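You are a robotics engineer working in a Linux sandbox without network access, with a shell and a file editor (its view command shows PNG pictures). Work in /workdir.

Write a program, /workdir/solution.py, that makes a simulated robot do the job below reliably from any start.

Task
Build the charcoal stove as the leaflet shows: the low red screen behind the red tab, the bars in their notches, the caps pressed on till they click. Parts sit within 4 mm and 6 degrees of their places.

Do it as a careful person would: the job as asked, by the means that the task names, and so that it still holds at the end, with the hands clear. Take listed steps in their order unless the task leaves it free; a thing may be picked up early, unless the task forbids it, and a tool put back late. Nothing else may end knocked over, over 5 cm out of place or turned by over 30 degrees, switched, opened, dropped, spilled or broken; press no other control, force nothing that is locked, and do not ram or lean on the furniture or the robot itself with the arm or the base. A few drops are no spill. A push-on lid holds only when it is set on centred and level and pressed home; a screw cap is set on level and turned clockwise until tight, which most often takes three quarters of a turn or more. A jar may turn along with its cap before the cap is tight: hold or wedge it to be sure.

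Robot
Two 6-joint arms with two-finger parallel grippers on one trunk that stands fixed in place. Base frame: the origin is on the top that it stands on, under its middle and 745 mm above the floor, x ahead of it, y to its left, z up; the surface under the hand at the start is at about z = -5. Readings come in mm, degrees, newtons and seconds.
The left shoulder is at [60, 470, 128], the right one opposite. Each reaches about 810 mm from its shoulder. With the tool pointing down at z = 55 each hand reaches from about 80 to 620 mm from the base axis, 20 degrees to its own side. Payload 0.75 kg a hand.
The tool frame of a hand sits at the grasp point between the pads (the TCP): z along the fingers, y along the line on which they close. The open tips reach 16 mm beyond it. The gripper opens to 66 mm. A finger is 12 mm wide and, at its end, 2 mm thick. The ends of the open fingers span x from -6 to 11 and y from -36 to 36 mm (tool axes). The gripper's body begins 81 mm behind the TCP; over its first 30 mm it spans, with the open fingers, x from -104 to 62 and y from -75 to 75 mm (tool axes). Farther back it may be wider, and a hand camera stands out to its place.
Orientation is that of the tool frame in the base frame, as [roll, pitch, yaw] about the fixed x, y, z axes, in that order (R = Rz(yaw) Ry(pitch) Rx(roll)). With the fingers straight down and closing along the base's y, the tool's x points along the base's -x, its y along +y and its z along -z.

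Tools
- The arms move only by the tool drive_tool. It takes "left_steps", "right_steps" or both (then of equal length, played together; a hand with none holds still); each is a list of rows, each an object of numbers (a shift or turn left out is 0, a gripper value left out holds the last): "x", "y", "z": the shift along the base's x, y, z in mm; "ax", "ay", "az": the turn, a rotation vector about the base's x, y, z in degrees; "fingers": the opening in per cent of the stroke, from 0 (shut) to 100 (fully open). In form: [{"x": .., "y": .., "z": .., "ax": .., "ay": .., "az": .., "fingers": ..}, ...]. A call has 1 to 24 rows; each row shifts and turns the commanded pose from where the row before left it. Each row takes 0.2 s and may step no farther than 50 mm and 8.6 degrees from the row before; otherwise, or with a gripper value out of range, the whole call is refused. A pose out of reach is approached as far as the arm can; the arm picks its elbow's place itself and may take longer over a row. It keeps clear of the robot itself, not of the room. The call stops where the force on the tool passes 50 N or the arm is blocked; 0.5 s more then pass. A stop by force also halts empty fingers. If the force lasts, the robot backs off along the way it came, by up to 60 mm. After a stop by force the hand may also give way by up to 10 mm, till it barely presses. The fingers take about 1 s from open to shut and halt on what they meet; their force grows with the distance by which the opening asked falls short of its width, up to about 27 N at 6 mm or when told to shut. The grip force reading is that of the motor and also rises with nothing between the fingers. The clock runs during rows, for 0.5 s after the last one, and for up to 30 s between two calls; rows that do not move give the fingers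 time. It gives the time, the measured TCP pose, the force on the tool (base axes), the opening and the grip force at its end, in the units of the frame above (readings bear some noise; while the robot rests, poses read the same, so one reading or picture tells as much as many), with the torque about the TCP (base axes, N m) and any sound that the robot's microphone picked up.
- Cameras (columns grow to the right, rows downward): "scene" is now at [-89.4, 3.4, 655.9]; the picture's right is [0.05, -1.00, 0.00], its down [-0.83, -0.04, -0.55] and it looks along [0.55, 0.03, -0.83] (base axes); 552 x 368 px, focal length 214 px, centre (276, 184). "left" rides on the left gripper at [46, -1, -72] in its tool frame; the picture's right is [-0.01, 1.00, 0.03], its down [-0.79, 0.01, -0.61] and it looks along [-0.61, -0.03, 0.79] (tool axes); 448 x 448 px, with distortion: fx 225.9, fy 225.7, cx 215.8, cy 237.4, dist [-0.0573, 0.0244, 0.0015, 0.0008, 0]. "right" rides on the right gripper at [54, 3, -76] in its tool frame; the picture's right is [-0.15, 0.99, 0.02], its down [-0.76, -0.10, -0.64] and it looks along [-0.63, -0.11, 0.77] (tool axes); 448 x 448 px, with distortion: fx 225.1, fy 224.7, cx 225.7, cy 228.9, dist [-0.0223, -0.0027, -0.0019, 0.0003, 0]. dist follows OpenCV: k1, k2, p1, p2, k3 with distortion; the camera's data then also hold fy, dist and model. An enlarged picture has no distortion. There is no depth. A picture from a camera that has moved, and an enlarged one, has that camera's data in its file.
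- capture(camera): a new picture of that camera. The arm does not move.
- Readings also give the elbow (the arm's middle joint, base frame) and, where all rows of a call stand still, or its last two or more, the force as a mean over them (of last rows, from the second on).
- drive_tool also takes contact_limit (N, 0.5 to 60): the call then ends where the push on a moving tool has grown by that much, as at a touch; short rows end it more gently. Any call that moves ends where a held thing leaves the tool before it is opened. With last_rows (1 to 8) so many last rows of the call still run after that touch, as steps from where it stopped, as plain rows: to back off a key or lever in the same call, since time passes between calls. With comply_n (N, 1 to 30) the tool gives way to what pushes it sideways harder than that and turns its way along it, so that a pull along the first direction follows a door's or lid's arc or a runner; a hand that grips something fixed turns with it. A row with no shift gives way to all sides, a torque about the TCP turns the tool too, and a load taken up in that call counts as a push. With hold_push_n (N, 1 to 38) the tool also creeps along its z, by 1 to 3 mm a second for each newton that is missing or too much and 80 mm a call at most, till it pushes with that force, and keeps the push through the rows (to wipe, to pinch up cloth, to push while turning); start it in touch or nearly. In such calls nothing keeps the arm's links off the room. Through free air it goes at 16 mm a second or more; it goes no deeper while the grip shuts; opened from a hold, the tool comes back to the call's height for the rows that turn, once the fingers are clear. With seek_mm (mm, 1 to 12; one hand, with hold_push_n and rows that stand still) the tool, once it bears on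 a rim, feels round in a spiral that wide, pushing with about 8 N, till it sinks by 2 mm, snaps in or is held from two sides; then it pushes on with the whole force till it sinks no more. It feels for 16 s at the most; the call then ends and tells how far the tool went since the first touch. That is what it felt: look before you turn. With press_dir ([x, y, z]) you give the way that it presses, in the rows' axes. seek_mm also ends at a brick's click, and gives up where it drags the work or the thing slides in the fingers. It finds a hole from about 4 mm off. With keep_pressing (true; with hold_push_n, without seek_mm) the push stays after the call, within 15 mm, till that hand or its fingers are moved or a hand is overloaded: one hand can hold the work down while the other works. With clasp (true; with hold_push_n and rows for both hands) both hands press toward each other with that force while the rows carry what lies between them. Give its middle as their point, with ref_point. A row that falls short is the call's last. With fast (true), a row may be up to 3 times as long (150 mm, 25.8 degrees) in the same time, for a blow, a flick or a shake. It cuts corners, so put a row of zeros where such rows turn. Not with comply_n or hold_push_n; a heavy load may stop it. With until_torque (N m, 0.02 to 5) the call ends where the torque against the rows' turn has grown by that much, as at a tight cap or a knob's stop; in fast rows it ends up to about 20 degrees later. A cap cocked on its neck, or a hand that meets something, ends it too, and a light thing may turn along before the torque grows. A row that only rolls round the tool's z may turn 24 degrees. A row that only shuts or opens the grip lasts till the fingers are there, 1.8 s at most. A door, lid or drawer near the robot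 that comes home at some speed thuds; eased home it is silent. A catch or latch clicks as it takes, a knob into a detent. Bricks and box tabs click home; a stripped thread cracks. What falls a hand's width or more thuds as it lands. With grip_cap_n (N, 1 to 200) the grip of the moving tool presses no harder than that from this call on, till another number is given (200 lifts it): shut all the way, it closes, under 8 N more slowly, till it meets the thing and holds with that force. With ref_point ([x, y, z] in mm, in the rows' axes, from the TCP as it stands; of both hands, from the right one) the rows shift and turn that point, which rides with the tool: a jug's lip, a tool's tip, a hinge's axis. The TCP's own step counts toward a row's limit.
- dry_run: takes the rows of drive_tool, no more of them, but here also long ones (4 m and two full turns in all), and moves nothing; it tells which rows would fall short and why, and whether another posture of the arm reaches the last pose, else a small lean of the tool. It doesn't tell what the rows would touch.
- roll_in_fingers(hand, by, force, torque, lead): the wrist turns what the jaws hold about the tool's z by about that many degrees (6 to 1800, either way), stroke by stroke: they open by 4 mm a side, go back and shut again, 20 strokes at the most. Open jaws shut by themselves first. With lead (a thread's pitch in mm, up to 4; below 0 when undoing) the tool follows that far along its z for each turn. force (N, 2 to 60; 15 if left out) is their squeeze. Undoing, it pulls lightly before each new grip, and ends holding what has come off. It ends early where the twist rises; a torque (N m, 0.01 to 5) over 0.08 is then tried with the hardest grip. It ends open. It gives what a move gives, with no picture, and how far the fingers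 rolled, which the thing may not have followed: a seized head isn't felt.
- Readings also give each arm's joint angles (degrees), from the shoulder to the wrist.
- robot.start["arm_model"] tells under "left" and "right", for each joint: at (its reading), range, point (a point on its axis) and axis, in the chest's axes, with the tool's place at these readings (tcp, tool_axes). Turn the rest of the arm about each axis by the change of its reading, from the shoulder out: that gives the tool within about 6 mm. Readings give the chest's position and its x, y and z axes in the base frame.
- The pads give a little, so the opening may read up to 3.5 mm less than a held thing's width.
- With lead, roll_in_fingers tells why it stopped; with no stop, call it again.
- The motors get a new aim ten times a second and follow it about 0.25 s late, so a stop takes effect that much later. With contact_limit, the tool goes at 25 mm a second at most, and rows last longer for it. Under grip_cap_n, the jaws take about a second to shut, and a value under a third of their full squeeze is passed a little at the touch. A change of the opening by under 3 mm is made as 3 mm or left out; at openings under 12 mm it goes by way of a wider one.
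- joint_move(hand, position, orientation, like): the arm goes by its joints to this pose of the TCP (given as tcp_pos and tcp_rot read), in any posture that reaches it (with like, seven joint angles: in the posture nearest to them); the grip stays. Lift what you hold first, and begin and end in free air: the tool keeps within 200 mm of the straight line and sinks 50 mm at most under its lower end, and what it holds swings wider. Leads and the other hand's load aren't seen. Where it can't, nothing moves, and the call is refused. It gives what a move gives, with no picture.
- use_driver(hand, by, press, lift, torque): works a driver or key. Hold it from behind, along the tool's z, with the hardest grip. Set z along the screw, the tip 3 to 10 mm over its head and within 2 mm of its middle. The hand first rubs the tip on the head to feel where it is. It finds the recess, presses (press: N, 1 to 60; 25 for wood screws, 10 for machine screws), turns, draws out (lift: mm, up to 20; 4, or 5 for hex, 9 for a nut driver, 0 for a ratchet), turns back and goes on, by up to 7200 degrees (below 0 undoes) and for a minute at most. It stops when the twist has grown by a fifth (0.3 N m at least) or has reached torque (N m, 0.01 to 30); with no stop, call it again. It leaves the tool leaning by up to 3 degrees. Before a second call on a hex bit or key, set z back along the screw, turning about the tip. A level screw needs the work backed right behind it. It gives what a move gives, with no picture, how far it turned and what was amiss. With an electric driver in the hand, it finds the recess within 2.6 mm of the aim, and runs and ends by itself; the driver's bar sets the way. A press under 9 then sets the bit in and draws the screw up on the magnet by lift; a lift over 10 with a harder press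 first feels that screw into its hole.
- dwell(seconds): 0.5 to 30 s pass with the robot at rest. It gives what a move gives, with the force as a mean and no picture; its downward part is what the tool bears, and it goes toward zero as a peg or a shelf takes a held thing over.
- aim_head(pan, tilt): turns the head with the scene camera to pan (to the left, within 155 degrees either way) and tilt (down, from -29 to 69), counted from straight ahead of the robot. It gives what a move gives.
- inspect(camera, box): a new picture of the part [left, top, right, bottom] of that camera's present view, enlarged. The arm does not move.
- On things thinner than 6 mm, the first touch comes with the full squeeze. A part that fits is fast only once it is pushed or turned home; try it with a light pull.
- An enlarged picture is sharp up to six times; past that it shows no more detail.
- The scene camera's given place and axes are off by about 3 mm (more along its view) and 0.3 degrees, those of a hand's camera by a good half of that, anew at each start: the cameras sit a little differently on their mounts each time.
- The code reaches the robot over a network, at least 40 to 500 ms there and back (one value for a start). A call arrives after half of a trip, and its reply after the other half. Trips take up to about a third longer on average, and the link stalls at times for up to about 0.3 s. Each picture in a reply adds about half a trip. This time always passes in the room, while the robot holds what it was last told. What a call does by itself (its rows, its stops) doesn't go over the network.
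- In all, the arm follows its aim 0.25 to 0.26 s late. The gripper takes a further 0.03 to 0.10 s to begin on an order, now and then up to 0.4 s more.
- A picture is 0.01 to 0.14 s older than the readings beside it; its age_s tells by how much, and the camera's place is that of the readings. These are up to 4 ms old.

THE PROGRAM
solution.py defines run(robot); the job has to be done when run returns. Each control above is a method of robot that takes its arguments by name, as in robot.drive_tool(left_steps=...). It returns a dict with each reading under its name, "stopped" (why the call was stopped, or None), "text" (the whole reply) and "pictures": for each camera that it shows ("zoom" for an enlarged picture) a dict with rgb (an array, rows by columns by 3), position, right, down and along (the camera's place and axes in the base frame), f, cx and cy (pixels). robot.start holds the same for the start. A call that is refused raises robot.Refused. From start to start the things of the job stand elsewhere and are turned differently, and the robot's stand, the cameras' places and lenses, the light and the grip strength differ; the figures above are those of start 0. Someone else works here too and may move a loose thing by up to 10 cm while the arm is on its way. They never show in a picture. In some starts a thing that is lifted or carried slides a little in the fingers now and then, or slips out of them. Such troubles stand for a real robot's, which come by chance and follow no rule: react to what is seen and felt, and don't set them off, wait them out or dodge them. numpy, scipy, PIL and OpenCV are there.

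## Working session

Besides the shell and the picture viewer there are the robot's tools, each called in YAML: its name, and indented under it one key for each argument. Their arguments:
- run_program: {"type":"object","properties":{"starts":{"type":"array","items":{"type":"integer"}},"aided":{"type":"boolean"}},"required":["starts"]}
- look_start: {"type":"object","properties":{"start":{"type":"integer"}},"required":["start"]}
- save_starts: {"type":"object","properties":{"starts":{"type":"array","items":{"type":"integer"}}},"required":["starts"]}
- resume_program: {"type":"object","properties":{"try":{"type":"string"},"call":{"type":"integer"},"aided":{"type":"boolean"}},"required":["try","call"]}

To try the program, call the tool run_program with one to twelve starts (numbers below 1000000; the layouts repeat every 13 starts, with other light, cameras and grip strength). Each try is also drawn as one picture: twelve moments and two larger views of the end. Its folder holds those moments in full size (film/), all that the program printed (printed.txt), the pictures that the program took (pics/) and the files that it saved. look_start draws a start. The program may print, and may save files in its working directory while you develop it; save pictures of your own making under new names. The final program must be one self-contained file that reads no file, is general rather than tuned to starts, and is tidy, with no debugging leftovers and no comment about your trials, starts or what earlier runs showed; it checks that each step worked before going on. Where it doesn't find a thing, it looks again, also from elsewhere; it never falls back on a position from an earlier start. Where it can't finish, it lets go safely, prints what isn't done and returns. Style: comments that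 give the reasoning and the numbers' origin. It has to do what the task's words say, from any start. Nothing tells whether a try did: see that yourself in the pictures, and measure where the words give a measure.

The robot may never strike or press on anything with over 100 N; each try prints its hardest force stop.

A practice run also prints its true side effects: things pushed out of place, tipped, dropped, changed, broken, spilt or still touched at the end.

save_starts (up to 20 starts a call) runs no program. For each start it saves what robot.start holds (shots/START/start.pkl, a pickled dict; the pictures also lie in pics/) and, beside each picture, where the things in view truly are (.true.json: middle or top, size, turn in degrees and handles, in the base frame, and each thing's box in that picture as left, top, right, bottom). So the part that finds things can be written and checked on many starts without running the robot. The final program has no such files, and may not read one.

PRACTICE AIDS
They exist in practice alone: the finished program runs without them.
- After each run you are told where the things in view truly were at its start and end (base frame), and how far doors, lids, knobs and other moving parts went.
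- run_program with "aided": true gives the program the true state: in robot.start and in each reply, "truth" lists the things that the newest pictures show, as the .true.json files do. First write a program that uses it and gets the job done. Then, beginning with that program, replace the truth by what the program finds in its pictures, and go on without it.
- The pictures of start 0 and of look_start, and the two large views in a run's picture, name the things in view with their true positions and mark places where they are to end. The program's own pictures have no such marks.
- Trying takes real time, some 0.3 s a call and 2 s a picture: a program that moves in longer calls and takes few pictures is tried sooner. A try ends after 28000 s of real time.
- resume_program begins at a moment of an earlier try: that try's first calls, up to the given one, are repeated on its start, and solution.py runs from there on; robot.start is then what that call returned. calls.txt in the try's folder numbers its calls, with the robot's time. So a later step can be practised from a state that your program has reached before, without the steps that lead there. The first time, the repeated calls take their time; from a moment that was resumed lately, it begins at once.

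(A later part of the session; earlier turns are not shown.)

```bash
cd /workdir && cat src/d_arm.py
```

```text
# ----------------------------------------------------------------------------
# The arms
# ----------------------------------------------------------------------------
DOWN = np.diag([-1.0, 1.0, -1.0])  # fingers straight down, closing along the base's y
STROKE = 66.0
TIP = 16.0  # the fingertips beyond the TCP
PAUSE = {"x": 0}  # a row in which the arm catches up


class Trouble(Exception):
    """A step did not work out."""


def wedge(a, b):
    """Corners of the solid between two cross sections (z, x from, x to, y from, y to)."""
    return np.array([[x, y, z] for z, *r in (a, b) for x in r[:2] for y in r[2:]], float)


# The hand in the tool frame, from the robot's data sheet and its pictures.
FINGER = [wedge((TIP, -6, 6, 0, 2), (-46, -24, 24, 1.5, 26)), wedge((-46, -25, 25, 1.5, 29), (-81, -20, 20, 3, 30))]
PALM = [wedge((z0, x0, x1, -y, y), (z1, x0, x1, -y, y)) for x0, x1, y, z0, z1 in (
    (-36, 36, 75, -104, -81),  # the fingers' rail
    (-104, -55, 25, -140, -85),  # the bracket opposite the camera
    (-60, 25, 25, -150, -100),  # the motor
    (-25, 25, 32, -215, -150),  # the wrist
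    (38, 70, 14, -95, -62))]  # the camera
FINGER_SKIN = np.vstack([skin(FINGER[0], 9), skin(FINGER[1], 15)])
PALM_SKIN = np.vstack([skin(solid, 17) for solid in PALM])


def both_fingers(points, opening):
    return [(points + Y * opening / 2) * [1, side, 1] for side in (-1, 1)]


def camera_pose(picture):
    u, _, v = np.linalg.svd(np.array([picture["right"], picture["down"], picture["along"]], float).T)
    return pose(picture["position"], u @ v)


class Lag:
    """How far each joint rests short of its command, learnt as the arm moves.

    It is the sum of a sag under weight, a constant, and friction against the
    way the joint last moved, of which a part grows with the weight.
    """

    SCATTER = np.array([0.1, 0.15, 0.23, 0.16, 0.22, 0.2])  # degrees, from call to call

    def __init__(self):
        # Per joint: sag per metre of lever, constant, friction per metre, plain friction; measured, in degrees.
        self.terms = np.array([[0, 0, 0, 0.12], [2.5, 0, 1.5, 0.08], [1.4, 0, 0.2, 0.28],
                               [2.8, 0, 0, 0.1], [1.8, 0, 0, 0.13], [0, 0, 0, 0.13]])
        self.cov = np.zeros((6, 4, 4))
        self.loosen([0.35, 0.2, 0.25, 0.04])

    def loosen(self, sd):
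        self.cov = self.cov + np.diag(np.square(sd))

    @staticmethod
    def factors(levers, heading):
        return np.c_[levers, np.ones(6), heading * abs(levers), heading * np.ones(6)]

    def expect(self, levers, heading):
        return (self.factors(levers, heading) * self.terms).sum(1)

    def learn(self, levers, heading, lag, which):
        f = self.factors(levers, heading)
        cf = np.einsum("jab,jb->ja", self.cov, f)
        sd = np.sqrt((f * cf).sum(1) + self.SCATTER ** 2)
        gain = cf * (which / sd ** 2)[:, None]
        self.terms = self.terms + gain * (lag - self.expect(levers, heading)).clip(-2 * sd, 2 * sd)[:, None]
        self.cov = self.cov - gain[:, :, None] * cf[:, None]


class Arm:
    """An arm whose true joint angles are its readings plus offsets found by sight."""

    # What the offsets leave unexplained, in mm and degrees; it changes over about 150 mm of travel.
    SLOP, SLOP_RANGE = np.array([0.3, 0.3, 0.3, 0.07, 0.07, 0.07]), 150.0
    GIVE = np.array([0.3, 0.16, 0.14, 0.5, 0.6, 0.0])  # degrees per N m, measured by pressing on the table

    def __init__(self, robot, side, belief):
        self.robot, self.side, self.belief = robot, side, belief
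        model = robot.start["arm_model"][side]
        _, shoulder, _, elbow, _, wrist, _ = np.array(model["point"])
        self.sign = np.sign(model["axis"][0][2])
        self.shoulder = shoulder + robot.start["chest position"]
        self.lengths = norm(elbow - shoulder), norm(wrist - elbow), norm(model["tcp"] - wrist)
        self.crook = angle(elbow - shoulder, Z) * np.sign((elbow - shoulder)[:2] @ (wrist - shoulder)[:2]) - model["at"][1]
        self.range = np.delete(np.array(model["range"]), 2, axis=0)  # the third entry is no joint
        self.range[4, 0] = 8  # the wrist stays bent one way, clear of its singular pose
        self.reading = robot.start
        self.q = self.joints(self.read_pose())
        self.load, self.touching, self.clicked = None, False, False
        self.lag = Lag()
        self.aim, self.heading = self.q, np.zeros(6)  # the readings last aimed at, and from which side
        self.command = self.command_for(self.aim, self.heading)
        self.offsets = belief.reset(Unknown(np.zeros(6)), [0.7, 0.8, 1.0, 2.2, 2.2, 2.5])
        self.stand = belief.reset(Unknown(pose(self.shoulder)), [3, 3, 3, 0.45, 0.45, 0.1])
        self.slop = belief.reset(Unknown(pose()), self.SLOP)
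        lens = robot.start["pictures"][side]
        mount = inv(self.read_pose()) @ camera_pose(lens)
        self.camera = belief.reset(Thing(None, mount, self), [1.5, 1.5, 2.0, 0.25, 0.25, 0.25])
        # A resting hand waits high up at its side, out of the head's sight lines, and watches the table's middle.
        dip = 14 + np.arctan(lens["cy"] / lens["f"]) / DEG  # the picture's top passes over a screen held above the stove
        hand = np.sign(self.shoulder[1])
        lookout = pose((260, 410 * hand, 450), turn(Z * -78 * hand) @ turn(Y * (90 + dip)) @ turn(Z * -90))
        self.parked = self.joints(lookout @ inv(mount))

    def read_pose(self):
        rpy = self.reading[self.side + "_tcp_rot"]
        return pose(self.reading[self.side + "_tcp_pos"], Rotation.from_euler("xyz", rpy, degrees=True).as_matrix())

    @property
    def opening(self):
        return self.reading[self.side + "_grip_width"]

    @property
    def pose(self):
        """The best guess of where the tool truly is."""
        return self.pose_at(self.q)

    @property
    def footing(self):
        """From where the arm is said to stand to where it stands."""
        return self.stand.value @ pose(-self.shoulder)

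    def pose_at(self, q):
        return self.footing @ self.chain(q + self.offsets.value)[0] @ self.slop.value

    def levers(self, q=None):
        q = self.q if q is None else q
        _, points, axes = self.chain(q + self.offsets.value)
        return {self.offsets: np.c_[np.cross(apply(self.footing, points), axes), axes] * DEG,
                self.stand: twists(self.stand.value), self.slop: twists(self.pose_at(q))}

    def chain(self, q):
        """The tool's pose, and a point on each joint's axis with that axis."""
        upper, fore, hand = self.lengths
        swing = turn(Z * self.sign * q[0])
        elbow = self.shoulder + upper * (swing @ turn(Y * (q[1] + self.crook)))[:, 2]
        forearm = swing @ turn(Y * (q[1] + q[2])) @ turn(Z * self.sign * q[3])
        wrist = elbow + fore * forearm[:, 2]
        R = forearm @ turn(Y * q[4]) @ turn(Z * self.sign * q[5])
        axes = [Z * self.sign, swing[:, 1], swing[:, 1], forearm[:, 2] * self.sign, forearm[:, 1], R[:, 2] * self.sign]
        return pose(wrist + hand * R[:, 2], R), np.array([self.shoulder] * 2 + [elbow] + [wrist] * 3), np.array(axes)

    def joints(self, T):
        """The elbow-up joint angles for a tool pose, None beyond the arm's length."""
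        upper, fore, hand = self.lengths
        wrist = T[:3, 3] - hand * T[:3, 2] - self.shoulder
        d = norm(wrist)
        if not 60 < d < upper + fore - 0.5:
            return None
        swing = np.arctan2(wrist[1], wrist[0]) / DEG
        lean = np.arctan2(norm(wrist[:2]), wrist[2])
        lift = (lean - np.arccos((upper ** 2 + d * d - fore ** 2) / (2 * upper * d))) / DEG - self.crook
        slope = (lean + np.arccos((fore ** 2 + d * d - upper ** 2) / (2 * fore * d))) / DEG
        W = (turn(Z * swing) @ turn(Y * slope)).T @ T[:3, :3]
        roll, bend, spin = np.arctan2([W[1, 2], norm(W[:2, 2]), W[2, 1]], [W[0, 2], W[2, 2], -W[2, 0]]) / DEG
        return np.array([self.sign * swing, lift, slope - lift, self.sign * roll, bend, self.sign * spin])

    def solve(self, T, spare=1.0):
        """The readings at which the tool truly has this pose, None without so many degrees to spare."""
        q = self.joints(inv(self.footing) @ T @ inv(self.slop.value))
        if q is None or q[2] < self.crook + 8 + 3 * spare:  # a nearly straight elbow moves in jerks
            return None
        q = q - self.offsets.value
        return q if ((q > self.range[:, 0] + spare) & (q < self.range[:, 1] - spare)).all() else None

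    def solids(self):
        """Corners of convex solids that cover hand and arm, in the room."""
        shoulder, _, elbow, wrist, *_ = apply(self.footing, self.chain(self.q + self.offsets.value)[1])
        hand = [s for solid in FINGER for s in both_fingers(solid, self.opening)] + PALM
        cube = corners(box((-1, 1), (-1, 1), (-1, 1)))
        links = [(elbow, wrist, 28), (shoulder, elbow, 45), (shoulder - 100 * Z, shoulder, 50)]
        return [apply(self.pose, s) for s in hand] + [np.vstack([a + r * cube, b + r * cube]) for a, b, r in links]

    def drive(self, rows):
        """Send rows, 24 to a call. Any stop is trouble."""
        before = self.q
        for i in range(0, len(rows), 24):
            self.reading = self.robot.drive_tool(**{self.side + "_steps": rows[i:i + 24]})
            self.clicked |= bool(re.search("heard:.*(snap|click)", self.reading["text"]))
            if self.reading["stopped"]:
                break
        self.q = self.joints(self.read_pose())
        if self.q is None:
            self.q = np.delete(self.reading[self.side + "_joint angles"], 2)
        d = offset(self.chain(before)[0], self.read_pose())
        kept = np.exp(-(norm(d[:3]) + 3 * norm(d[3:])) / self.SLOP_RANGE)
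        self.slop.value = between(pose(), self.slop.value, kept)
        self.belief.fade(self.slop, kept)
        self.belief.loosen(self.slop, self.SLOP * np.sqrt(1.1 - kept ** 2))
        if self.reading["stopped"]:  # the robot then holds the pose that it has
            self.command, self.aim, self.heading, self.touching = self.read_pose(), self.q, np.zeros(6), True
            raise Trouble(self.reading["stopped"])

    def outreach(self, q):
        """How far out from the shoulder the hand's weight is."""
        T, points, _ = self.chain(q)
        return norm(((2 * points[3] + T[:3, 3]) / 3 - self.shoulder)[:2])

    def weight_levers(self, q):
        """The lever, in metres, with which the hand's weight bears on each joint; a load adds its share."""
        T, points, axes = self.chain(q)
        weight = np.array([(2 * points[3] + T[:3, 3]) / 3] * 3 + [T[:3, 3]] * 3)
        heft = self.load.shape.heft if self.load else 0
        return (np.cross(weight - points + heft * (T[:3, 3] - points), Z) * axes).sum(1) / 1000

    def command_for(self, q, heading):
        return self.chain(q + self.lag.expect(self.weight_levers(q), heading))[0]

    def rows_to(self, T):
        d = np.r_[T[:3, 3] - self.command[:3, 3], rotvec(T[:3, :3] @ self.command[:3, :3].T)]
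        n = int(max(norm(d[:3]) / 48, norm(d[3:]) / 8.4)) + 1  # a row's limits
        self.command = T
        return [dict(zip(("x", "y", "z", "ax", "ay", "az"), (d / n).tolist())) for _ in range(n)]

    def line(self, A, B, step):
        """Readings along the straight way from pose A to B, a row's step apart; None if out of reach."""
        d = offset(A, B)
        n = int(max(norm(d[:3]), 5 * norm(d[3:])) / step) + 1
        path = [self.solve(nudged(A, d * (i + 1) / n)) for i in range(n)]
        return None if any(q is None for q in path) else path

    def follow(self, path, touching=False):
        """Go through these readings. Touching, the arm may stay behind them and presses instead."""
        T0 = self.pose  #DBG
        start, rows = self.q, []
        for goal in path:
            # A joint that need not move is commanded to the middle of its friction, where scatter does not stir it.
            moves = abs(goal - self.aim) > [0.02, 0.03, 0.05, 0.05, 0.05, 0.08]
            self.aim, self.heading = np.where(moves, goal, self.aim), np.where(moves, np.sign(goal - self.aim), self.heading)
            rows += self.rows_to(self.command_for(self.aim, self.heading))
        self.drive(rows + [PAUSE])
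        levers = self.weight_levers(self.q)
        self.lag.loosen([0, 0.2 * np.sqrt(min(1, 0.03 + norm(self.q - start) / 60)), 0, 0])
        if not touching and not self.touching:
            short = self.aim - self.q
            self.lag.learn(levers, self.heading, self.lag.expect(levers, self.heading) + short, self.heading != 0)
        debug_move(self, T0, path, touching)  #DBG
        self.touching = touching
        if not touching:
            self.aim, self.heading = self.q, np.zeros(6)

    def straight(self, *poses, step=12.0, touching=False):
        """Go through these poses in straight lines."""
        path, last = [], self.pose_at(self.aim)
        for T in poses:
            piece = self.line(last, T, step)
            if piece is None:
                raise Trouble(f"the {self.side} hand cannot reach that far")
            path, last = path + piece, T
        self.follow(path, touching)

    def miss(self, T):
        """How far the tool is from T, in mm; a degree counts as 2 mm."""
        d = offset(self.pose, T)
        return max(norm(d[:3]), 2 * norm(d[3:]))

    def approach(self, T, run_up, within, tries=4):
        """Come to T. Friction makes small corrections erratic, so after a miss the tool takes a new run-up."""
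        self.straight(T, step=7)
        for _ in range(tries - 1):
            if self.miss(T) > within:
                self.straight(shifted(T, run_up), T, step=7)

    def press(self, newtons):
        """Bear straight down on what the last move touched: each joint is bent by its share of the force."""
        T, points, axes = self.chain(self.aim)
        torques = (np.cross(points - T[:3, 3], Z * newtons) * axes).sum(1) / 1000
        start, goal = self.command, self.command_for(self.aim + self.GIVE * torques, self.heading)
        self.drive([row for t in np.linspace(0.25, 1, 4) for row in self.rows_to(between(start, goal, t))] + [PAUSE])
        debug_move(self, self.pose, [self.aim], f"P{newtons}")  #DBG

    def fingers(self, opening):
        self.drive([{"fingers": float(np.clip(100 * opening / STROKE, 0, 100))}, PAUSE])
```

```bash
cd /workdir && cat src/e_vision.py
```

```text
# ----------------------------------------------------------------------------
# Sight: the models' edges are matched with the pictures' edges
# ----------------------------------------------------------------------------
DIRECTIONS = 12  # edge directions that the coarse search tells apart
# The kit's colours: hue, its tolerance, and the least strength.
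HUES = {"red": (4, 17, 0.33), "gold": (50, 14, 0.36), "brown": (30, 18, 0.16), "green": (125, 40, 0.06), "blue": (-148, 32, 0.1)}


def direction_of(normals):
    return np.round(np.arctan2(normals[..., 1], normals[..., 0]) / np.pi * DIRECTIONS).astype(int) % DIRECTIONS


def distances_from(masks):
    return np.array([cv2.distanceTransform((~mask).astype(np.uint8), cv2.DIST_L2, 3) for mask in masks]).clip(0, 999)


class View:
    """A picture without distortion. It is valid as long as its camera has not moved."""

    def __init__(self, rgb, f, centre, camera, arms):
        self.rgb, self.f, self.centre, self.camera = rgb, f, np.array(centre) - 0.5, camera
        self.size = np.array(rgb.shape[1::-1])
        self.log = np.log(rgb.astype(np.float32) + 25)  # contrast counts alike in light and shade
        hidden = np.zeros(rgb.shape[:2], np.uint8)
        for arm in arms:
            solids = arm.solids()
            for solid in solids[:4] if camera is arm.camera else solids:  # its own camera sees the fingers only
                if apply(inv(camera.pose), solid)[:, 2].min() > 1:
                    hull = cv2.convexHull(self.pixels(solid).clip(-2e4, 2e4).astype(np.int32))
                    cv2.fillConvexPoly(hidden, hull, 1)
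        self.free = cv2.dilate(hidden, np.ones((9, 9))) == 0

    def pixels(self, points):
        c = apply(inv(self.camera.pose), points)
        return self.centre + self.f * c[..., :2] / np.maximum(c[..., 2:], 1)

    def on_level(self, pixels, z):
        """Where the rays through these pixels meet the level z."""
        C = self.camera.pose
        rays = np.c_[(pixels - self.centre) / self.f, np.ones(len(pixels))] @ C[:3, :3].T
        return C[:3, 3] + rays * (z - C[2, 3]) / np.minimum(rays[:, 2:], -1e-3)

    def at(self, image, pixels):
        i = (pixels + 0.5).astype(int).clip(0, self.size - 1)
        return image[i[..., 1], i[..., 0]]

    def shows(self, pixels):
        return ((pixels > 2) & (pixels < self.size - 3)).all(-1) & self.at(self.free, pixels)

    def edges(self):
        """For each direction, a mask of the edges that run across it."""
        smooth = cv2.GaussianBlur(self.log, (0, 0), 0.9)
        gx, gy = cv2.Sobel(smooth, -1, 1, 0) / 8, cv2.Sobel(smooth, -1, 0, 1) / 8
        a, b = (cv2.GaussianBlur(m.mean(2), (0, 0), 0.8) for m in (gx * gx - gy * gy, 2 * gx * gy))
        power, doubled = np.hypot(a, b), np.arctan2(b, a)
        rows, columns = np.indices(power.shape, dtype=np.float32)
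        dx, dy = np.cos(doubled / 2), np.sin(doubled / 2)
        crest = power > max(6 * np.percentile(power, 40), 0.008 ** 2)  # well above the grain
        for s in (-1, 1):
            crest &= power >= 0.95 * cv2.remap(power, columns + s * dx, rows + s * dy, cv2.INTER_LINEAR)
        return np.array([crest & (np.cos(doubled - 2 * np.pi * k / DIRECTIONS) > 0.85) for k in range(DIRECTIONS)])

    def distances(self):
        return distances_from(self.edges)

    def edge_distance(self, pixels, normals, distances=None):
        """Pixels from each place to the nearest edge that runs across its normal."""
        i = (pixels + 0.5).astype(int).clip(0, self.size - 1)
        return (self.distances if distances is None else distances)[direction_of(normals), i[..., 1], i[..., 0]]

    def masks(self):
        """For each of the kit's colours, where it shows."""
        smooth = cv2.GaussianBlur(self.log, (0, 0), 1.2)
        light = smooth.mean(2)
        tint = smooth - light[..., None]
        # The table is grey and fills most of the middle: it gives white balance and exposure.
        middle = self.pixels(spots(range(0, 500, 10), range(-300, 500, 10), [0]))
        middle = middle[self.shows(middle)]
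        tint, light = tint - np.median(self.at(tint, middle), 0), light - np.percentile(self.at(light, middle), 70)
        r, g, b = np.moveaxis(tint, 2, 0)
        hue, strength = np.arctan2(np.sqrt(3) * (g - b), 2 * r - g - b) / DEG, np.linalg.norm(tint, axis=2)
        masks = {name: (abs(wrap(hue - centre)) < width) & (strength > least) for name, (centre, width, least) in HUES.items()}
        return dict(masks, plain=strength < 0.17, dark=(strength < 0.2) & (light < -0.3),
                    light=(strength < 0.2) & (light > -0.4), any=self.free)

    def edges_across(self, pixels, normals, reach):
        """Along each normal: the offsets of the edges there, and their strengths from 0 to 1."""
        steps = np.arange(-reach - 1, reach + 1.1, 0.5)
        line = pixels[:, None] + steps[:, None] * normals[:, None]
        tangents = (normals[:, ::-1] * [1, -1])[:, None]
        profile = np.mean([cv2.remap(self.log, (line + a * tangents).astype(np.float32), None, cv2.INTER_CUBIC,
                                     borderMode=cv2.BORDER_REPLICATE) for a in (-2.1, -0.7, 0.7, 2.1)], axis=0)
        slope = np.sqrt(((profile[:, 2:] - profile[:, :-2]) ** 2).mean(2))
        left, middle, right = slope[:, :-2], slope[:, 1:-1], slope[:, 2:]
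        # A crest beside a much stronger one is only the camera's sharpening.
        crest = (middle > left) & (middle >= right) & (middle > 0.4 * ndimage.maximum_filter1d(middle, 9, axis=1))
        offsets = steps[2:-2] + np.where(crest, 0.25 * (left - right) / np.minimum(left - 2 * middle + right, -1e-9), 0)
        return offsets, np.where(crest, middle ** 3 / (middle ** 3 + 0.045 ** 3), 0)


class Trace:
    """The edge points of one thing that one view should show, and how they follow the unknowns."""

    def __init__(self, sight, view, thing, most=700):
        self.view, self.thing, self.sight = view, thing, sight
        shape, T, k = thing.shape, thing.pose, sight.k
        eye = view.camera.pose[:3, 3]
        i = shape.facing(apply(inv(T), eye) / k)
        i = i[view.shows(view.pixels(apply(T, shape.points[i] * k)))]
        share = min(1.0, 1.5 * most / max(len(i), 1))
        i = i[:round(len(i) * share)]
        for other in sight.things + ([] if thing in sight.things else [thing]):
            to_other = inv(other.pose)
            points, local_eye = apply(to_other @ T, shape.points[i] * k) / k, apply(to_other, eye) / k
            hidden = blocked(other.shape.bounds[None], points, local_eye, 1.0)
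            hidden[hidden] = blocked(other.shape.boxes, points[hidden], local_eye, -0.05 if other is thing else 0.2)
            i = i[~hidden]
        self.points = apply(T, shape.points[i] * k)
        self.pixels = view.pixels(self.points)
        step = view.pixels(self.points + shape.tangents[i] @ T[:3, :3].T) - self.pixels
        self.normals = unit(step)[:, ::-1] * [1, -1]
        self.lengths = np.linalg.norm(step, axis=1) * EDGE_STEP / share  # pixels of edge that a point stands for
        self.zoom = view.f / np.linalg.norm(self.points - eye, axis=1)  # pixels per mm

    def rates(self, modes):
        """Pixel shifts per mode: points x 2 x modes."""
        index, C = self.sight.belief.index, self.view.camera.pose
        twist = (sum(lever.T @ modes[index[u]] for u, lever in self.thing.levers().items())
                 - sum(lever.T @ modes[index[u]] for u, lever in self.view.camera.levers().items()))
        c = apply(inv(C), self.points)
        A = (C[:3, :2].T - (c[:, :2] / c[:, 2:])[:, :, None] * C[:3, 2]) * (self.view.f / c[:, 2])[:, None, None]
        rates = np.concatenate([A, np.cross(self.points[:, None], A)], axis=2) @ twist
        growth = (self.points - self.thing.pose[:3, 3]) / self.sight.k
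        return rates + (A @ growth[:, :, None]) * modes[index[self.sight.scale]]


class Sight:
    """Takes pictures and corrects the belief by them."""

    def __init__(self, robot, belief, arms):
        self.robot, self.belief, self.arms, self.things = robot, belief, arms, []
        self.scale = belief.reset(Unknown([1.0]), 0.05)
        robot.aim_head(pan=12, tilt=58)  # from here it sees all that the arms can reach
        picture = robot.capture(camera="scene")["pictures"]["scene"]
        self.head = belief.reset(Thing(None, camera_pose(picture)), [3, 3, 6, 0.3, 0.3, 0.3])
        self.names = {self.head: "scene", **{arm.camera: arm.side for arm in arms}}
        self.random = np.random.default_rng(0)

    @property
    def k(self):
        return self.scale.value[0]

    def outline(self, thing):
        return apply(thing.pose, corners(thing.shape.bounds) * self.k)

    def raw_pixels(self, camera, points):
        """Where points lie in the camera's whole picture, and that picture's size."""
        lens = self.robot.start["pictures"][self.names[camera]]
        c = apply(inv(camera.pose), points)
        return [lens["cx"], lens["cy"]] + lens["f"] * c[:, :2] / np.maximum(c[:, 2:], 1), np.array(lens["rgb"].shape[1::-1])

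    def enlarge(self, camera, low, high):
        picture = self.robot.inspect(camera=self.names[camera], box=[int(v) for v in (*low, *high)])["pictures"]["zoom"]
        return View(picture["rgb"], picture["f"], (picture["cx"], picture["cy"]), camera, self.arms)

    def look(self, camera, points, margin=8):
        """An enlarged picture of these points; beyond six times it would show no more."""
        pixels, size = self.raw_pixels(camera, points)
        low, high = (pixels.min(0) - margin).clip(0, size), (pixels.max(0) + margin).clip(0, size)
        half = size / 2 * np.clip(((high - low) / size).max(), 1 / 6, 1)
        middle = ((low + high) / 2).clip(half, size - half)
        return self.enlarge(camera, middle - half, middle + half)

    def traces(self, views, things, most=700):
        traces = [Trace(self, view, thing, most) for view in views for thing in things]
        return [t for t in traces if len(t.points) >= 5]

    def tally(self, views, things):
        """Lengths in pixels: of the things' edges that the views show in their places, and of all that they should."""
        hits = total = 0.0
        for t in self.traces(views, things):
            offsets, strengths = t.view.edges_across(t.pixels, t.normals, 4)
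            near = abs(offsets) < np.clip(0.4 * t.zoom, 1.1, 2.5)[:, None]
            aligned = t.view.edge_distance(t.pixels, t.normals) < 3.5
            hits += t.lengths @ (((strengths * near).max(1) > 0.2) & aligned)
            total += t.lengths.sum()
        return hits, total

    def match(self, views, things):
        hits, total = self.tally(views, things)
        return hits / max(total, 60.0)  # a few pixels of edge prove nothing

    def search(self, traces, modes):
        """The likeliest of many guesses drawn from the belief, refined by drawing round the best."""
        rates = [t.rates(modes) for t in traces]
        flat = np.concatenate(rates).reshape(-1, modes.shape[1])
        _, doubt, axes = np.linalg.svd(flat / np.sqrt(len(flat) / 2), full_matrices=False)
        axes, doubt = axes[doubt > 0.4], doubt[doubt > 0.4]  # in pixels
        if norm(doubt) < 1.5:
            return np.zeros(modes.shape[1])
        rates = [(r @ axes.T).astype(np.float32) for r in rates]
        total = sum(np.sqrt(t.lengths).sum() for t in traces)
        guesses = self.random.normal(size=(3000, len(doubt))) * self.random.uniform(0.2, 1.6, (3000, 1))
        for width in np.geomspace(max(norm(doubt) / 4, 1.6), 1.2, 3 + int(np.log2(norm(doubt)))):
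            score = -0.003 * (guesses ** 2).sum(1)
            for t, r in zip(traces, rates):
                d = t.view.edge_distance(t.pixels.astype(np.float32) + np.tensordot(guesses.astype(np.float32), r, (1, 2)), t.normals)
                score += 1 / (1 + (d / width) ** 2) @ np.sqrt(t.lengths) / total
            best = guesses[np.argsort(-score)[:40]]
            scatter = self.random.normal(size=(1200, len(doubt))) * self.random.uniform(0.2, 1.2, (1200, 1))
            guesses = np.vstack([best, np.repeat(best, 30, 0) + scatter * np.minimum(width / doubt, 0.6)])
        return best[0] @ axes

    def fit(self, views, things, least=0.45, only=None):
        """Correct the belief so that the things' edges meet the views'.

        Returns the share of edges that then match. Below least, or where it
        would take an unlikely change, the belief stays as it was and 0 is returned.
        """
        belief, saved = self.belief, self.belief.save()
        unknowns = {u: None for item in things + [v.camera for v in views] for u in item.levers()}
        modes = belief.modes(only or [self.scale, *unknowns])
        traces = self.traces(views, things, 60 + 200 // (len(views) * len(things)))
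        if not traces:
            return 0.0
        z = self.search(traces, modes)
        belief.move(modes @ z)
        for reach, widths in ((6, (2.0, 1.4)), (4, (1.4, 1.0)), (3, (0.8, 0.7))):
            traces = self.traces(views, things)
            if not traces:
                belief.restore(saved)
                return 0.0
            J = np.concatenate([np.einsum("na,nam->nm", t.normals, t.rates(modes)) for t in traces])
            offsets, strengths = map(np.concatenate, zip(*[t.view.edges_across(t.pixels, t.normals, reach) for t in traces]))
            # Errors run along an edge: 25 pixels of it count as one measurement,
            # good to half a pixel plus the 0.15 mm by which bevels shift it.
            trust = np.concatenate([np.minimum(t.lengths / 25, 1) / (0.25 + (0.15 * t.zoom) ** 2) for t in traces])
            step = np.zeros(len(z))
            for width in np.repeat(widths, 3):
                pull = strengths * np.exp(-0.5 * ((offsets - (J @ step)[:, None]) / width) ** 2)
                total = pull.sum(1) + 1e-9
                weighted = J.T * (trust * total / (total + 0.2))
                information = weighted @ J + np.eye(len(z))
                step = np.linalg.solve(information, weighted @ ((pull * offsets).sum(1) / total) - z)
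            z = z + step
            belief.move(modes @ step)
        quality = self.match(views, things)
        if quality < least or z @ z > 60:
            debug_fit(self, views, things, quality, z, False)  #DBG
            belief.restore(saved)
            return 0.0
        belief.cov -= modes @ (np.eye(len(z)) - np.linalg.inv(information)) @ modes.T
        debug_fit(self, views, things, quality, z, True)  #DBG
        return quality

    def survey(self, camera, points):
        """The camera's picture, enlarged piece by piece over these points to about a pixel per mm of table."""
        pixels, size = self.raw_pixels(camera, points)
        whole = self.enlarge(camera, (0, 0), size)
        zoom = camera.pose[2, 3] / whole.f
        canvas = cv2.warpAffine(whole.rgb, np.array([[zoom, 0, 0], [0, zoom, 0]]), tuple((size * zoom).astype(int)),
                                flags=cv2.INTER_CUBIC, borderMode=cv2.BORDER_REPLICATE)
        plain = canvas.astype(np.float32)
        low, high, tile = pixels.min(0).clip(0, size), pixels.max(0).clip(0, size), size / zoom
        low = np.minimum(low, size - tile)
        starts = [np.linspace(a, max(a, b - t), int((b - a) / (t - 3)) + 1) for a, b, t in zip(low, high, tile)]
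        for start in itertools.product(*starts):
            piece = self.enlarge(camera, start, start + tile)
            s = zoom * whole.f / piece.f
            M = np.c_[s * np.eye(2), zoom * whole.centre - s * piece.centre]
            rgb = cv2.warpAffine(piece.rgb, M, canvas.shape[1::-1], flags=cv2.INTER_CUBIC, borderMode=cv2.BORDER_REPLICATE)
            inside = cv2.warpAffine(np.ones(piece.free.shape, np.uint8), M, canvas.shape[1::-1], flags=cv2.INTER_NEAREST) > 0
            gain = np.median((plain[inside] + 1) / (rgb[inside] + 1.0), axis=0)  # each piece has its own exposure
            canvas[inside] = (rgb[inside] * gain).clip(0, 255)
        return View(canvas, zoom * whole.f, zoom * whole.centre + 0.5, camera, self.arms)
```

```bash
cd /workdir && cat src/f_find.py
```

```text
# ----------------------------------------------------------------------------
# Finding parts whose places are not known at all
# ----------------------------------------------------------------------------
WORKTOP = box((-100, 700), (-520, 760), (0, 130))  # where parts are looked for


class Finder:
    """Searches one view: colour proposes places, the model's edges decide."""

    def __init__(self, sight, view, table):
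        self.sight, self.view, self.table = sight, view, table

    def proposals(self, shape, rest, k, yaws, area):
        """Scores and poses, best first, for the shape resting so on the table."""
        view, rest = self.view, self.table.pose @ rest
        paint = {colour: points * k @ rest[:3, :3].T for colour, points in shape.paint.items()}
        colour, (anchor, *_) = next(iter(paint.items()))
        stride = 3 if norm(shape.bounds[1]) < 200 or shape is BASE else 5
        seeds = view.on_level(np.argwhere(view.masks[colour][::stride, ::stride])[:, ::-1] * stride, rest[2, 3] + anchor[2])
        seeds = seeds[((seeds > area[0]) & (seeds < area[1]))[:, :2].all(1)]
        if yaws is None:  # a step moves the part's ends by about 5 mm
            yaws = np.arange(0, 360 / shape.symmetry, min(10, 300 / abs(shape.bounds[:, :2]).max()))
        found = []
        for yaw in yaws:
            R = turn(Z * yaw)
            places = seeds - R @ anchor
            for colour, points in paint.items():
                places = places[view.at(view.masks[colour], view.pixels(places[:, None] + points @ R.T)).mean(1) > 0.78]
            # Places within one square of 100 mm show nearly the same edges.
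            squares = np.unique(places[:, :2] // 100 @ [1, 100], return_inverse=True)[1]
            for group in (places[squares == i] for i in set(squares)):
                T = pose(group.mean(0), R @ rest[:3, :3])
                i = shape.facing(apply(inv(T), view.camera.pose[:3, 3]) / k, 500)
                if shape in SCREENS:  # in the rack they hide each other's lower parts
                    i = i[shape.points[i, 2] > shape.bounds[1, 2] - 35]
                points = apply(T, shape.points[i[:120]] * k)
                step = view.pixels(points + shape.tangents[i[:120]] @ T[:3, :3].T) - view.pixels(points)
                for n, keep in ((25, 60), (120, 4)):
                    pixels = view.pixels(group[:, None] + points[:n] - T[:3, 3])
                    score = (1 / (1 + (view.edge_distance(pixels, step[:n, ::-1] * [1, -1]) / 3) ** 2)).mean(1)
                    best = np.argsort(-score)[:keep]
                    group, score = group[best], score[best]
                found += [(s, pose(p, T[:3, :3])) for s, p in zip(score, group)]
        return sorted(found, key=lambda f: -f[0])

    def find(self, shapes, rest, area=WORKTOP, yaws=None, scales=None, least=0.55):
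        """The best match for a part that rests so on the table, or None.

        With scales, the kit's scale is sought too.
        """
        sight, belief = self.sight, self.sight.belief
        found = [(score, shape, T, k) for shape in shapes for k in scales or [sight.k]
                 for score, T in self.proposals(shape, rest, k, yaws, area)[:600]]
        tried, best, before = [], (0, None, None), belief.save()
        for _, shape, T, k in sorted(found, key=lambda f: -f[0]):
            if len(tried) < 4 and all(norm(T[:3, 3] - p) > 9 for p in tried) and not self.taken(shape, T):
                tried.append(T[:3, 3])
                sight.scale.value = np.array([k])
                thing = belief.reset(Thing(shape, inv(self.table.pose) @ T, self.table), 0.1)
                belief.loosen(thing, [4, 4, 0.3, 0, 0, 0 if shape is CAP else 3], about=pose(R=T[:3, :3].T))
                quality = sight.fit([self.view], [thing], least, only=None if scales else [thing])
                if quality > best[0] and not self.taken(shape, thing.pose):
                    best = quality, thing, belief.save()
                belief.restore(before)
        if best[1]:
            belief.restore(best[2])
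            sight.things.append(best[1])
            best[1].quality = best[0]  #DBG
        return best[1]

    def taken(self, shape, T):
        """Whether a part there would overlap a like one that is known already."""
        points = apply(T, np.vstack(list(shape.paint.values())) * self.sight.k)
        return any(box_distance(shape.bounds[None] * self.sight.k, apply(inv(other.pose), points)).min() < 6
                   for other in self.sight.things if other.shape is shape)


class Hunt:
    """Searches several views at once for a part that may lie anyhow, on anything.

    Random poses are rated by the edges and colour that no known thing
    accounts for, and the best of each neighbourhood are bred further.
    """

    CELL = 5  # pixels or mm to a cell of the maps of depth and height

    def __init__(self, sight, views, table, shape):
        self.sight, self.views, self.table, self.shape = sight, views, table, shape
        surfaces = [apply(t.pose, t.shape.surface * sight.k) for t in sight.things]
        points = np.vstack(surfaces)
        owner = np.repeat([t.shape for t in sight.things], [len(s) for s in surfaces])
        self.heights = np.full((WORKTOP[1, :2] - WORKTOP[0, :2]).astype(int) // self.CELL, table.pose[2, 3])
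        np.maximum.at(self.heights, self.cells(points[owner != BAR]), points[owner != BAR, 2])  # parts fall between bars
        self.colour = next(iter(shape.paint))
        self.maps = [self.maps_of(view, points, owner == shape) for view in views]

    def cells(self, points):
        i = ((points - WORKTOP[0])[..., :2] // self.CELL).astype(int).clip(0, np.array(self.heights.shape) - 1)
        return i[..., 0], i[..., 1]

    def maps_of(self, view, points, alike):
        """The depth of the known things, the distances from other edges, and the worth of each pixel's colour."""
        columns, rows = (view.pixels(points).clip(0, view.size - 1) // self.CELL).astype(int).T
        depth = np.full(view.size[::-1] // self.CELL + 1, np.inf)
        np.minimum.at(depth, (rows, columns), apply(inv(view.camera.pose), points)[:, 2])
        known = np.zeros_like(view.edges)
        for t in self.sight.traces([view], self.sight.things, 9999):
            known[(direction_of(t.normals), *(t.pixels + 0.5).astype(int).T[::-1])] = True
        worth = cv2.blur(view.masks[self.colour] - 0.5, (3, 3)) * (self.colour in HUES)
        for row, column in set(zip(rows[alike] * self.CELL, columns[alike] * self.CELL)):
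            worth[row:row + self.CELL, column:column + self.CELL] = 0
        return depth, distances_from(view.edges & (distances_from(known) > 2.2)), worth

    def rate(self, centres, R, count, width):
        """Scores of many poses, from so many edge points that may lie off by about this width in pixels."""
        shape, k, i = self.shape, self.sight.k, self.shape.exposed[:count]
        local = ((np.vstack([shape.points[i], shape.surface[:count // 3]]) - shape.bounds.mean(0)) * k).astype(np.float32)
        n, scores = len(i), np.zeros(len(R))
        for view, (depth, distances, worth) in zip(self.views, self.maps):
            to_camera = inv(view.camera.pose)
            axes = (to_camera[:3, :3] @ R).transpose(0, 2, 1).astype(np.float32)
            origins = apply(to_camera, centres).astype(np.float32)
            points = local @ axes + origins[:, None]
            rays = points[..., :2] / np.maximum(points[..., 2:], 1)
            pixels = view.centre.astype(np.float32) + np.float32(view.f) * rays
            shown = view.shows(pixels)
            shown &= points[..., 2] < view.at(depth, pixels.clip(0, view.size - 1) // self.CELL) + 12
            eyes = -np.einsum("nij,nj->ni", axes, origins)
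            a, b = (eyes @ normals[i].T > (normals[i] * local[:n]).sum(1) for normals in shape.normals)
            tangents = shape.tangents[i].astype(np.float32) @ axes
            steps = tangents[..., :2] - rays[:, :n] * tangents[..., 2:]
            near = 1 / (1 + (view.edge_distance(pixels[:, :n], steps[..., ::-1] * [1, -1], distances) / width) ** 2)
            weights = np.where(shape.outline_only[i], a ^ b, a | b) * shown[:, :n] * np.hypot(*steps.T).T
            scores += (weights * (near - 0.3)).mean(1) + (shown[:, n:] * view.at(worth, pixels[:, n:])).mean(1)
        return scores

    def scatter(self, area, count):
        """Random poses over the area: level or leaning, and mostly resting on what is there."""
        shape, random = self.shape, self.sight.random
        heading = np.where(random.random(count) < 0.7, 90 * random.integers(0, 4, count), random.uniform(0, 360, count)) * DEG
        lean = 90 * np.maximum(random.uniform(-0.5, 1, count), 0) ** 2
        R = (Rotation.from_rotvec(Z * random.uniform(0, 360, (count, 1)), degrees=True)
             * Rotation.from_rotvec(np.c_[lean * np.cos(heading), lean * np.sin(heading), 0 * lean], degrees=True)).as_matrix()
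        R = R @ np.array(shape.rests)[random.integers(0, len(shape.rests), count)]
        centres = random.uniform(*area.clip(*WORKTOP), (count, 3)) * [1, 1, 0]
        hull = (np.vstack([corners(shape.bounds), shape.surface[:16]]) - shape.bounds.mean(0)) * self.sight.k
        points = hull @ R.transpose(0, 2, 1) + centres[:, None]
        lowest = self.table.pose[2, 3] - points[..., 2].min(1)
        resting = (self.heights[self.cells(points)] - points[..., 2]).max(1)
        centres[:, 2] = np.where(random.random(count) < 0.6, resting, random.uniform(lowest, resting + 25))
        return centres, R

    def poses(self, area):
        """Likely poses, best first."""
        random, shape = self.sight.random, self.shape
        batches = [self.scatter(area, 10000) for _ in range(30)]
        scores = np.concatenate([self.rate(*batch, 30, 6) for batch in batches])
        centres, R = map(np.concatenate, zip(*batches))
        size = (shape.bounds[1] - shape.bounds[0]) * self.sight.k
        radii = np.hypot(np.roll(size, 1), np.roll(size, 2)) / 2  # about each axis
        for width, keep in zip(np.geomspace(7, 1.5, 14), np.geomspace(500, 12, 14).astype(int)):
            order = np.argsort(-scores)
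            kinds = np.c_[centres // 25, np.round(R[:, :, 2])][order]
            best = order[np.sort(np.unique(kinds @ random.random(6), return_index=True)[1])[:keep]]
            brood = 12000 // len(best)
            noise = random.normal(size=(len(best), brood, 6)) * width * (random.random((len(best), brood, 6)) < 0.5)
            noise *= np.linspace(0, 1.5, brood)[:, None]  # the first of a brood is its parent
            noise, R, centres = noise.reshape(-1, 6), np.repeat(R[best], brood, 0), np.repeat(centres[best], brood, 0)
            centres = centres + np.einsum("nij,nj->ni", R, noise[:, :3] * (1 + size / 150))
            R = R @ Rotation.from_rotvec(noise[:, 3:] / radii).as_matrix()
            scores = self.rate(centres, R, int(40 + 250 / width), width)
            fittest = scores.reshape(-1, brood).argmax(1) + brood * np.arange(len(best))
            centres, R, scores = centres[fittest], R[fittest], scores[fittest]
        self.scores = np.sort(scores)[::-1]  #DBG
        return [pose(centres[i], R[i]) @ pose(-shape.bounds.mean(0) * self.sight.k) for i in np.argsort(-scores)]

    def possible(self, T):
        """Whether the part can be there without passing through the table or a known thing."""
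        k = self.sight.k
        points = apply(T, self.shape.surface[:400] * k)
        inside = sum(box_distance(t.shape.boxes * k, apply(inv(t.pose), points)) < -0.5 for t in self.sight.things)
        return ((inside > 0) | (points[:, 2] < self.table.pose[2, 3] - 4)).mean() < 0.2

    def find(self, area):
        sight, belief = self.sight, self.sight.belief
        best, before = (0, None, None), belief.save()
        for T in filter(self.possible, self.poses(area)):
            part = belief.reset(Thing(self.shape, inv(self.table.pose) @ T, self.table), 0)
            belief.loosen(part, [2.5, 2.5, 2.5, 3, 3, 3], about=pose(self.shape.bounds.mean(0)))
            if sight.fit(self.views, [part], 0.55, only=[part]):
                hits, total = sight.tally(self.views, [part])
                best = max(best, (2 * hits - total, part, belief.save()), key=lambda option: option[0])
            belief.restore(before)
        if best[1]:
            belief.restore(best[2])
            sight.things.append(best[1])
        return best[1]
```

```bash
cd /workdir && cat src/g_motion.py
```

```text
# ----------------------------------------------------------------------------
# Planning: clear ways and workable grasps
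# ----------------------------------------------------------------------------
# The head's pole with its foot, and the arms' turrets with theirs.
ROBOT_BULK = np.array([box((-130, 25), (-25, 25), (0, 700)), box((-60, 58), (-58, 58), (0, 40))]
                      + [box((-150, 60 + r), (y - r, y + r), (0, z)) for y in (-470, 470) for r, z in ((65, 170), (95, 25))])
HAND_BULK = np.array([box((-25, 25), (-60, 60), (-81, TIP)), box((-104, 70), (-75, 75), (-240, -62))])
CLUTTER = 50.0  # the rack and the trays of food are not modelled; they are lower than this


class Room:
    """What one arm has to keep clear of."""

    def __init__(self, sight, table, arm, without=None):
        self.arm, self.k, self.floor = arm, sight.k, table.pose[2, 3]
        self.solids = [(inv(t.pose), t.shape.bulk * sight.k) for t in sight.things if t not in (without, arm.load)]
        self.solids += [(inv(other.pose_at(other.parked)), HAND_BULK) for other in sight.arms if other is not arm]
        self.solids.append((pose(), ROBOT_BULK))

    def gap(self, points):
        gap = 40.0
        for to_local, boxes in self.solids:
            local, reach = apply(to_local, points), max(gap, 0)
            near = ((local > boxes[:, 0].min(0) - reach) & (local < boxes[:, 1].max(0) + reach)).all(1)
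            if near.any():
                gap = min(gap, box_distance(boxes, local[near]).min())
        return gap

    def gaps(self, q, opening):
        """Clearance of the fingers with their load, of the rest of the arm, and the height of the former."""
        arm = self.arm
        T, joints = arm.pose_at(q), arm.chain(q)[1]
        tips = both_fingers(FINGER_SKIN, opening)
        if arm.load:
            tips.append(apply(arm.load.value, arm.load.shape.skin * self.k))
        tips, palm = apply(T, np.vstack(tips)), apply(T, PALM_SKIN)
        forearm = np.linspace(joints[2], joints[3], 15)[:, None] + spots([-25, 25], [-25, 25], [-30])
        body = np.vstack([palm, forearm.reshape(-1, 3)])
        return self.gap(tips), min(self.gap(body), body[:, 2].min() - self.floor - 25), tips[:, 2].min() - self.floor

    def risk(self, T, opening):
        """The cost of working at this pose: 0 in free air, infinite where the hand cannot be."""
        q = self.arm.solve(T, spare=4)
        if q is None:
            return np.inf
        tips, body, height = self.gaps(q, opening)
        return (max(0, 30 - body) / 18) ** 2 if tips > 0.5 and body > 5 and height > 0.5 else np.inf

    def margins(self, q):
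        return np.array(self.gaps(q, self.arm.opening)) - [0, 8, CLUTTER]

    def route(self, goal):
        """Readings, a row apart, on a clear way to the goal's."""
        arm, start = self.arm, self.arm.q
        ends = [(q, self.margins(q)) for q in (start, goal)]

        def distance(a, b):  # roughly what the hand covers, in mm
            return norm((a - b) * [7, 7, 6, 3.5, 4, 3])

        def leg(a, b, step):
            return list(np.linspace(a, b, int(distance(a, b) / step) + 2)[1:])

        def clear(q, wanted):  # from the ends, the margins grow to what is wanted over 170 mm, the height faster
            growth = np.array([wanted / 170, wanted / 170, 0.3])
            needed = np.min([margins - 3 + distance(q, end) * growth for end, margins in ends], axis=0)
            return (self.margins(q) > np.minimum(needed, wanted)).all()

        def raised(q, lift):
            T = shifted(arm.pose_at(q), lift)
            inward = unit((arm.shoulder - T[:3, 3]) * [1, 1, 0]) * lift[2]
            lifts = (arm.solve(shifted(T, pull * inward), 3) for pull in (0, 0.5, -0.5, 1, -1, 2))
            return next((lifted for lifted in lifts if lifted is not None), q)

        def detours():
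            yield []
            for a, b in sorted(itertools.product((30, 80, 150, 220), repeat=2), key=sum):
                yield [raised(start, a * Z), raised(goal, b * Z)]
            for _ in range(80):
                a, b = (raised(q, np.r_[random.normal(0, 0.35, 2), 1] * random.uniform(30, 220)) for q in (start, goal))
                yield [a, b]
                drawn_in = random.uniform([20, -40, 75, 0, 75], [80, -10, 105, 0, 105])  # high up near its own shoulder
                yield [a, np.r_[drawn_in, (a[5] + b[5]) / 2], b]

        random = np.random.default_rng(0)
        for wanted in (25, 15, 6):
            for detour in detours():
                legs = list(zip([start] + detour, detour + [goal]))
                if all(clear(q, wanted) for step in (999, 14) for a, b in legs for q in leg(a, b, step)):
                    # The arm cuts corners by about half a row, so rows are short near the ends and in tight ways.
                    path = [start]
                    for q in (q for a, b in legs for q in leg(a, b, 2)):
                        if distance(q, path[-1]) > min([1.8 * wanted] + [8 + 0.35 * distance(q, end) for end, _ in ends]):
                            path.append(q)
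                    log("ROUTE", wanted, len(detour), len(path)) if wanted < 25 or len(detour) > 2 else 0  #DBG
                    return path[1:] + [goal]
        log("NOWAY", ends, arm.load and arm.load.shape.name)  #DBG
        raise Trouble(f"the {arm.side} hand finds no clear way")


class Grasp:
    """A way to hold a part: a point in it, how far the tips bite past that, and the tool's tilt about the closing line.

    A tilt below zero has the camera on the lower side. The fingers open by slack beyond the part's width.
    """

    def __init__(self, width, slack, along, height, bite, tilt, cost):
        self.width, self.slack, self.bite, self.tilt, self.cost = width, slack, bite, tilt, cost
        self.point = np.array([along, 0, height])

    def tool(self, spin, k):
        """The tool's pose in the part's frame, with the hand turned round the part by spin."""
        return pose(R=turn(Z * spin)) @ pose(self.point * k, DOWN @ turn(Y * self.tilt)) @ pose((self.bite - TIP) * Z)


@functools.cache
def grasps(shape):
    """Tilting lengthens the arm's reach and rights what has fallen over, but makes pushing less straight."""
    tilts = [0] + [s * t for t in (12, 22, 30, 38, 46) for s in (-1, 1)]
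    if shape is POST:  # held low, it does not pivot so easily in the fingers
        return [Grasp(20, 18, 0, z, 5, t, (t / 25) ** 2 + (t > 0) + (z - 70) / 40) for z in (70, 95) for t in tilts + [-58, 58, -75, -90]]
    if shape is CAP:
        return [Grasp(26, slack, 0, 8, 5 - 2.5 * abs(np.sin(2 * t * DEG)), t, min(t / 25, 3, key=abs) ** 2 + (t > 0) + (16 - slack) / 8)
                for t in tilts + [-58, -90, -122, -135, 135, -150, 180] for slack in (16, 9)]
    if shape is GRATE:
        return [Grasp(12, 20, 0, 29, 6, t, (t / 30) ** 2) for t in tilts]
    if shape is BAR:
        return [Grasp(12, 14, x, 6 + abs(t) / 20, 5, t, (t / 30) ** 2 + abs(x) / 5) for t in tilts for x in (0, -20, 20)]
    return [Grasp(2, 18, x, shape.bounds[1, 2] - depth, 5, t, ((t - 8) / 25) ** 2 + abs(x) / 3 + (22 - depth) / 14)
            for t in tilts for x in (0, -20, 20) for depth in (22, 11)]


class Hold:
    """A grasp at one place: the tool's pose in the part's frame, and the same drawn back clear of it."""

    def __init__(self, grasp, tool, back, cost):
        self.grasp, self.tool, self.back, self.cost = grasp, tool, back, cost


def strain(arm, T):
    """The cost of the posture for a pose.

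    A straight elbow or wrist and a twisted forearm make small moves coarse. At
    full stretch the joints' friction alone reads as a force near the robot's limit.
    """
    q = arm.solve(T, spare=4)
    if q is None or q[2] < 38 or arm.outreach(q) > 590:
        return np.inf
    excess = [(arm.outreach(q) - 490) / 45, (62 - q[2]) / 16, (35 - q[4]) / 15, abs(q[3]) / 80, (abs(q[5]) - 90) / 120]
    return norm(np.maximum(excess, 0)) ** 2


def best_hold(room, shape, grasp, T, lift):
    """How the room's arm can best hold a part at pose T and lift it so far, or None."""
    arm, k, best = room.arm, room.k, None
    if box_distance(shape.bulk * k, apply(grasp.tool(0, k), PALM_SKIN)).min() < 6:
        return None
    tools = [grasp.tool(spin, k) for spin in np.arange(0, 360, max(20, 360 / shape.symmetry))]
    options = [(max(strain(arm, shifted(T @ tool, Z * h)) for h in (0, lift)), tool) for tool in tools]
    opening = grasp.width * k + grasp.slack
    for cost, tool in sorted(options, key=lambda option: option[0]):
        grip = T @ tool
        rise = apply(T, shape.skin * k)[:, 2].max() - apply(grip, TIP * Z)[2] + 22
        for way in (-grip[:3, 2], Z) if grip[2, 2] < -0.4 else ():
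            back, risk = shifted(grip, way * rise / way[2]), 0
            for P in [between(grip, back, t) for t in (0, 0.33, 0.67, 1)] + [shifted(grip, Z * h) for h in np.arange(lift, 5, -20)]:
                if cost + risk >= (best.cost if best else np.inf):
                    break
                risk = max(risk, room.risk(P, opening), strain(arm, P) - cost)
            if cost + risk < (best.cost if best else np.inf):
                best = Hold(grasp, tool, inv(T) @ back, cost + risk)
    return best


class Place(Thing):
    """Where a part is or may be put. Entry is how far above it the part first meets what guides it."""

    def __init__(self, name, shape, T, parent, entry, part=None):
        super().__init__(shape, T, parent)
        self.name, self.entry, self.part = name, entry, part


Move = collections.namedtuple("Move", "cost arm start start_hold end end_hold")


class Planner:
    """Chooses part, hand and grasp, and any way stations where the part changes hands or grasps."""

    DETOUR = 3.0  # a stop on the way is worth about as much as a grasp tilted by 45 degrees

    def __init__(self, shape, arms, room_for, mishaps):
        self.shape, self.arms, self.room_for, self.mishaps = shape, arms, functools.cache(room_for), mishaps
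        self.grasps = sorted(grasps(shape), key=lambda grasp: grasp.cost)
        self.holds = {}

    def hold(self, arm, grasp, place):
        if (arm, grasp, place) not in self.holds:
            self.holds[arm, grasp, place] = best_hold(self.room_for(arm, place.part), self.shape, grasp, place.pose, place.entry + 20)
        return self.holds[arm, grasp, place]

    def move(self, start, end, budget):
        """The cheapest single move between two places, None if there is none within the budget."""
        best = None
        for grasp, arm in itertools.product(self.grasps, self.arms):
            cost = grasp.cost + self.mishaps[arm, grasp]
            there = cost < budget and self.hold(arm, grasp, end)
            here = there and cost + there.cost < budget and self.hold(arm, grasp, start)
            if here and cost + there.cost + here.cost < budget:
                budget = cost + there.cost + here.cost
                best = Move(budget, arm, start, here, end, there)
        return best

    def first_move(self, starts, stations, seat):
        """The first move of the cheapest chain from any start to the seat, sought backward from the seat."""
        best, budget, frontier, stations = None, 100.0, {seat: 0.0}, list(stations)
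        while frontier:
            place = min(frontier, key=frontier.get)
            spent = frontier.pop(place)
            for start in starts:
                move = self.move(start, place, budget - spent)
                if move:
                    best, budget = move, spent + move.cost
            stations = [station for station in stations if station is not place]
            for station in stations:
                move = self.move(station, place, min(budget, frontier.get(station, budget)) - spent - self.DETOUR)
                if move:
                    frontier[station] = spent + self.DETOUR + move.cost
        return best
```

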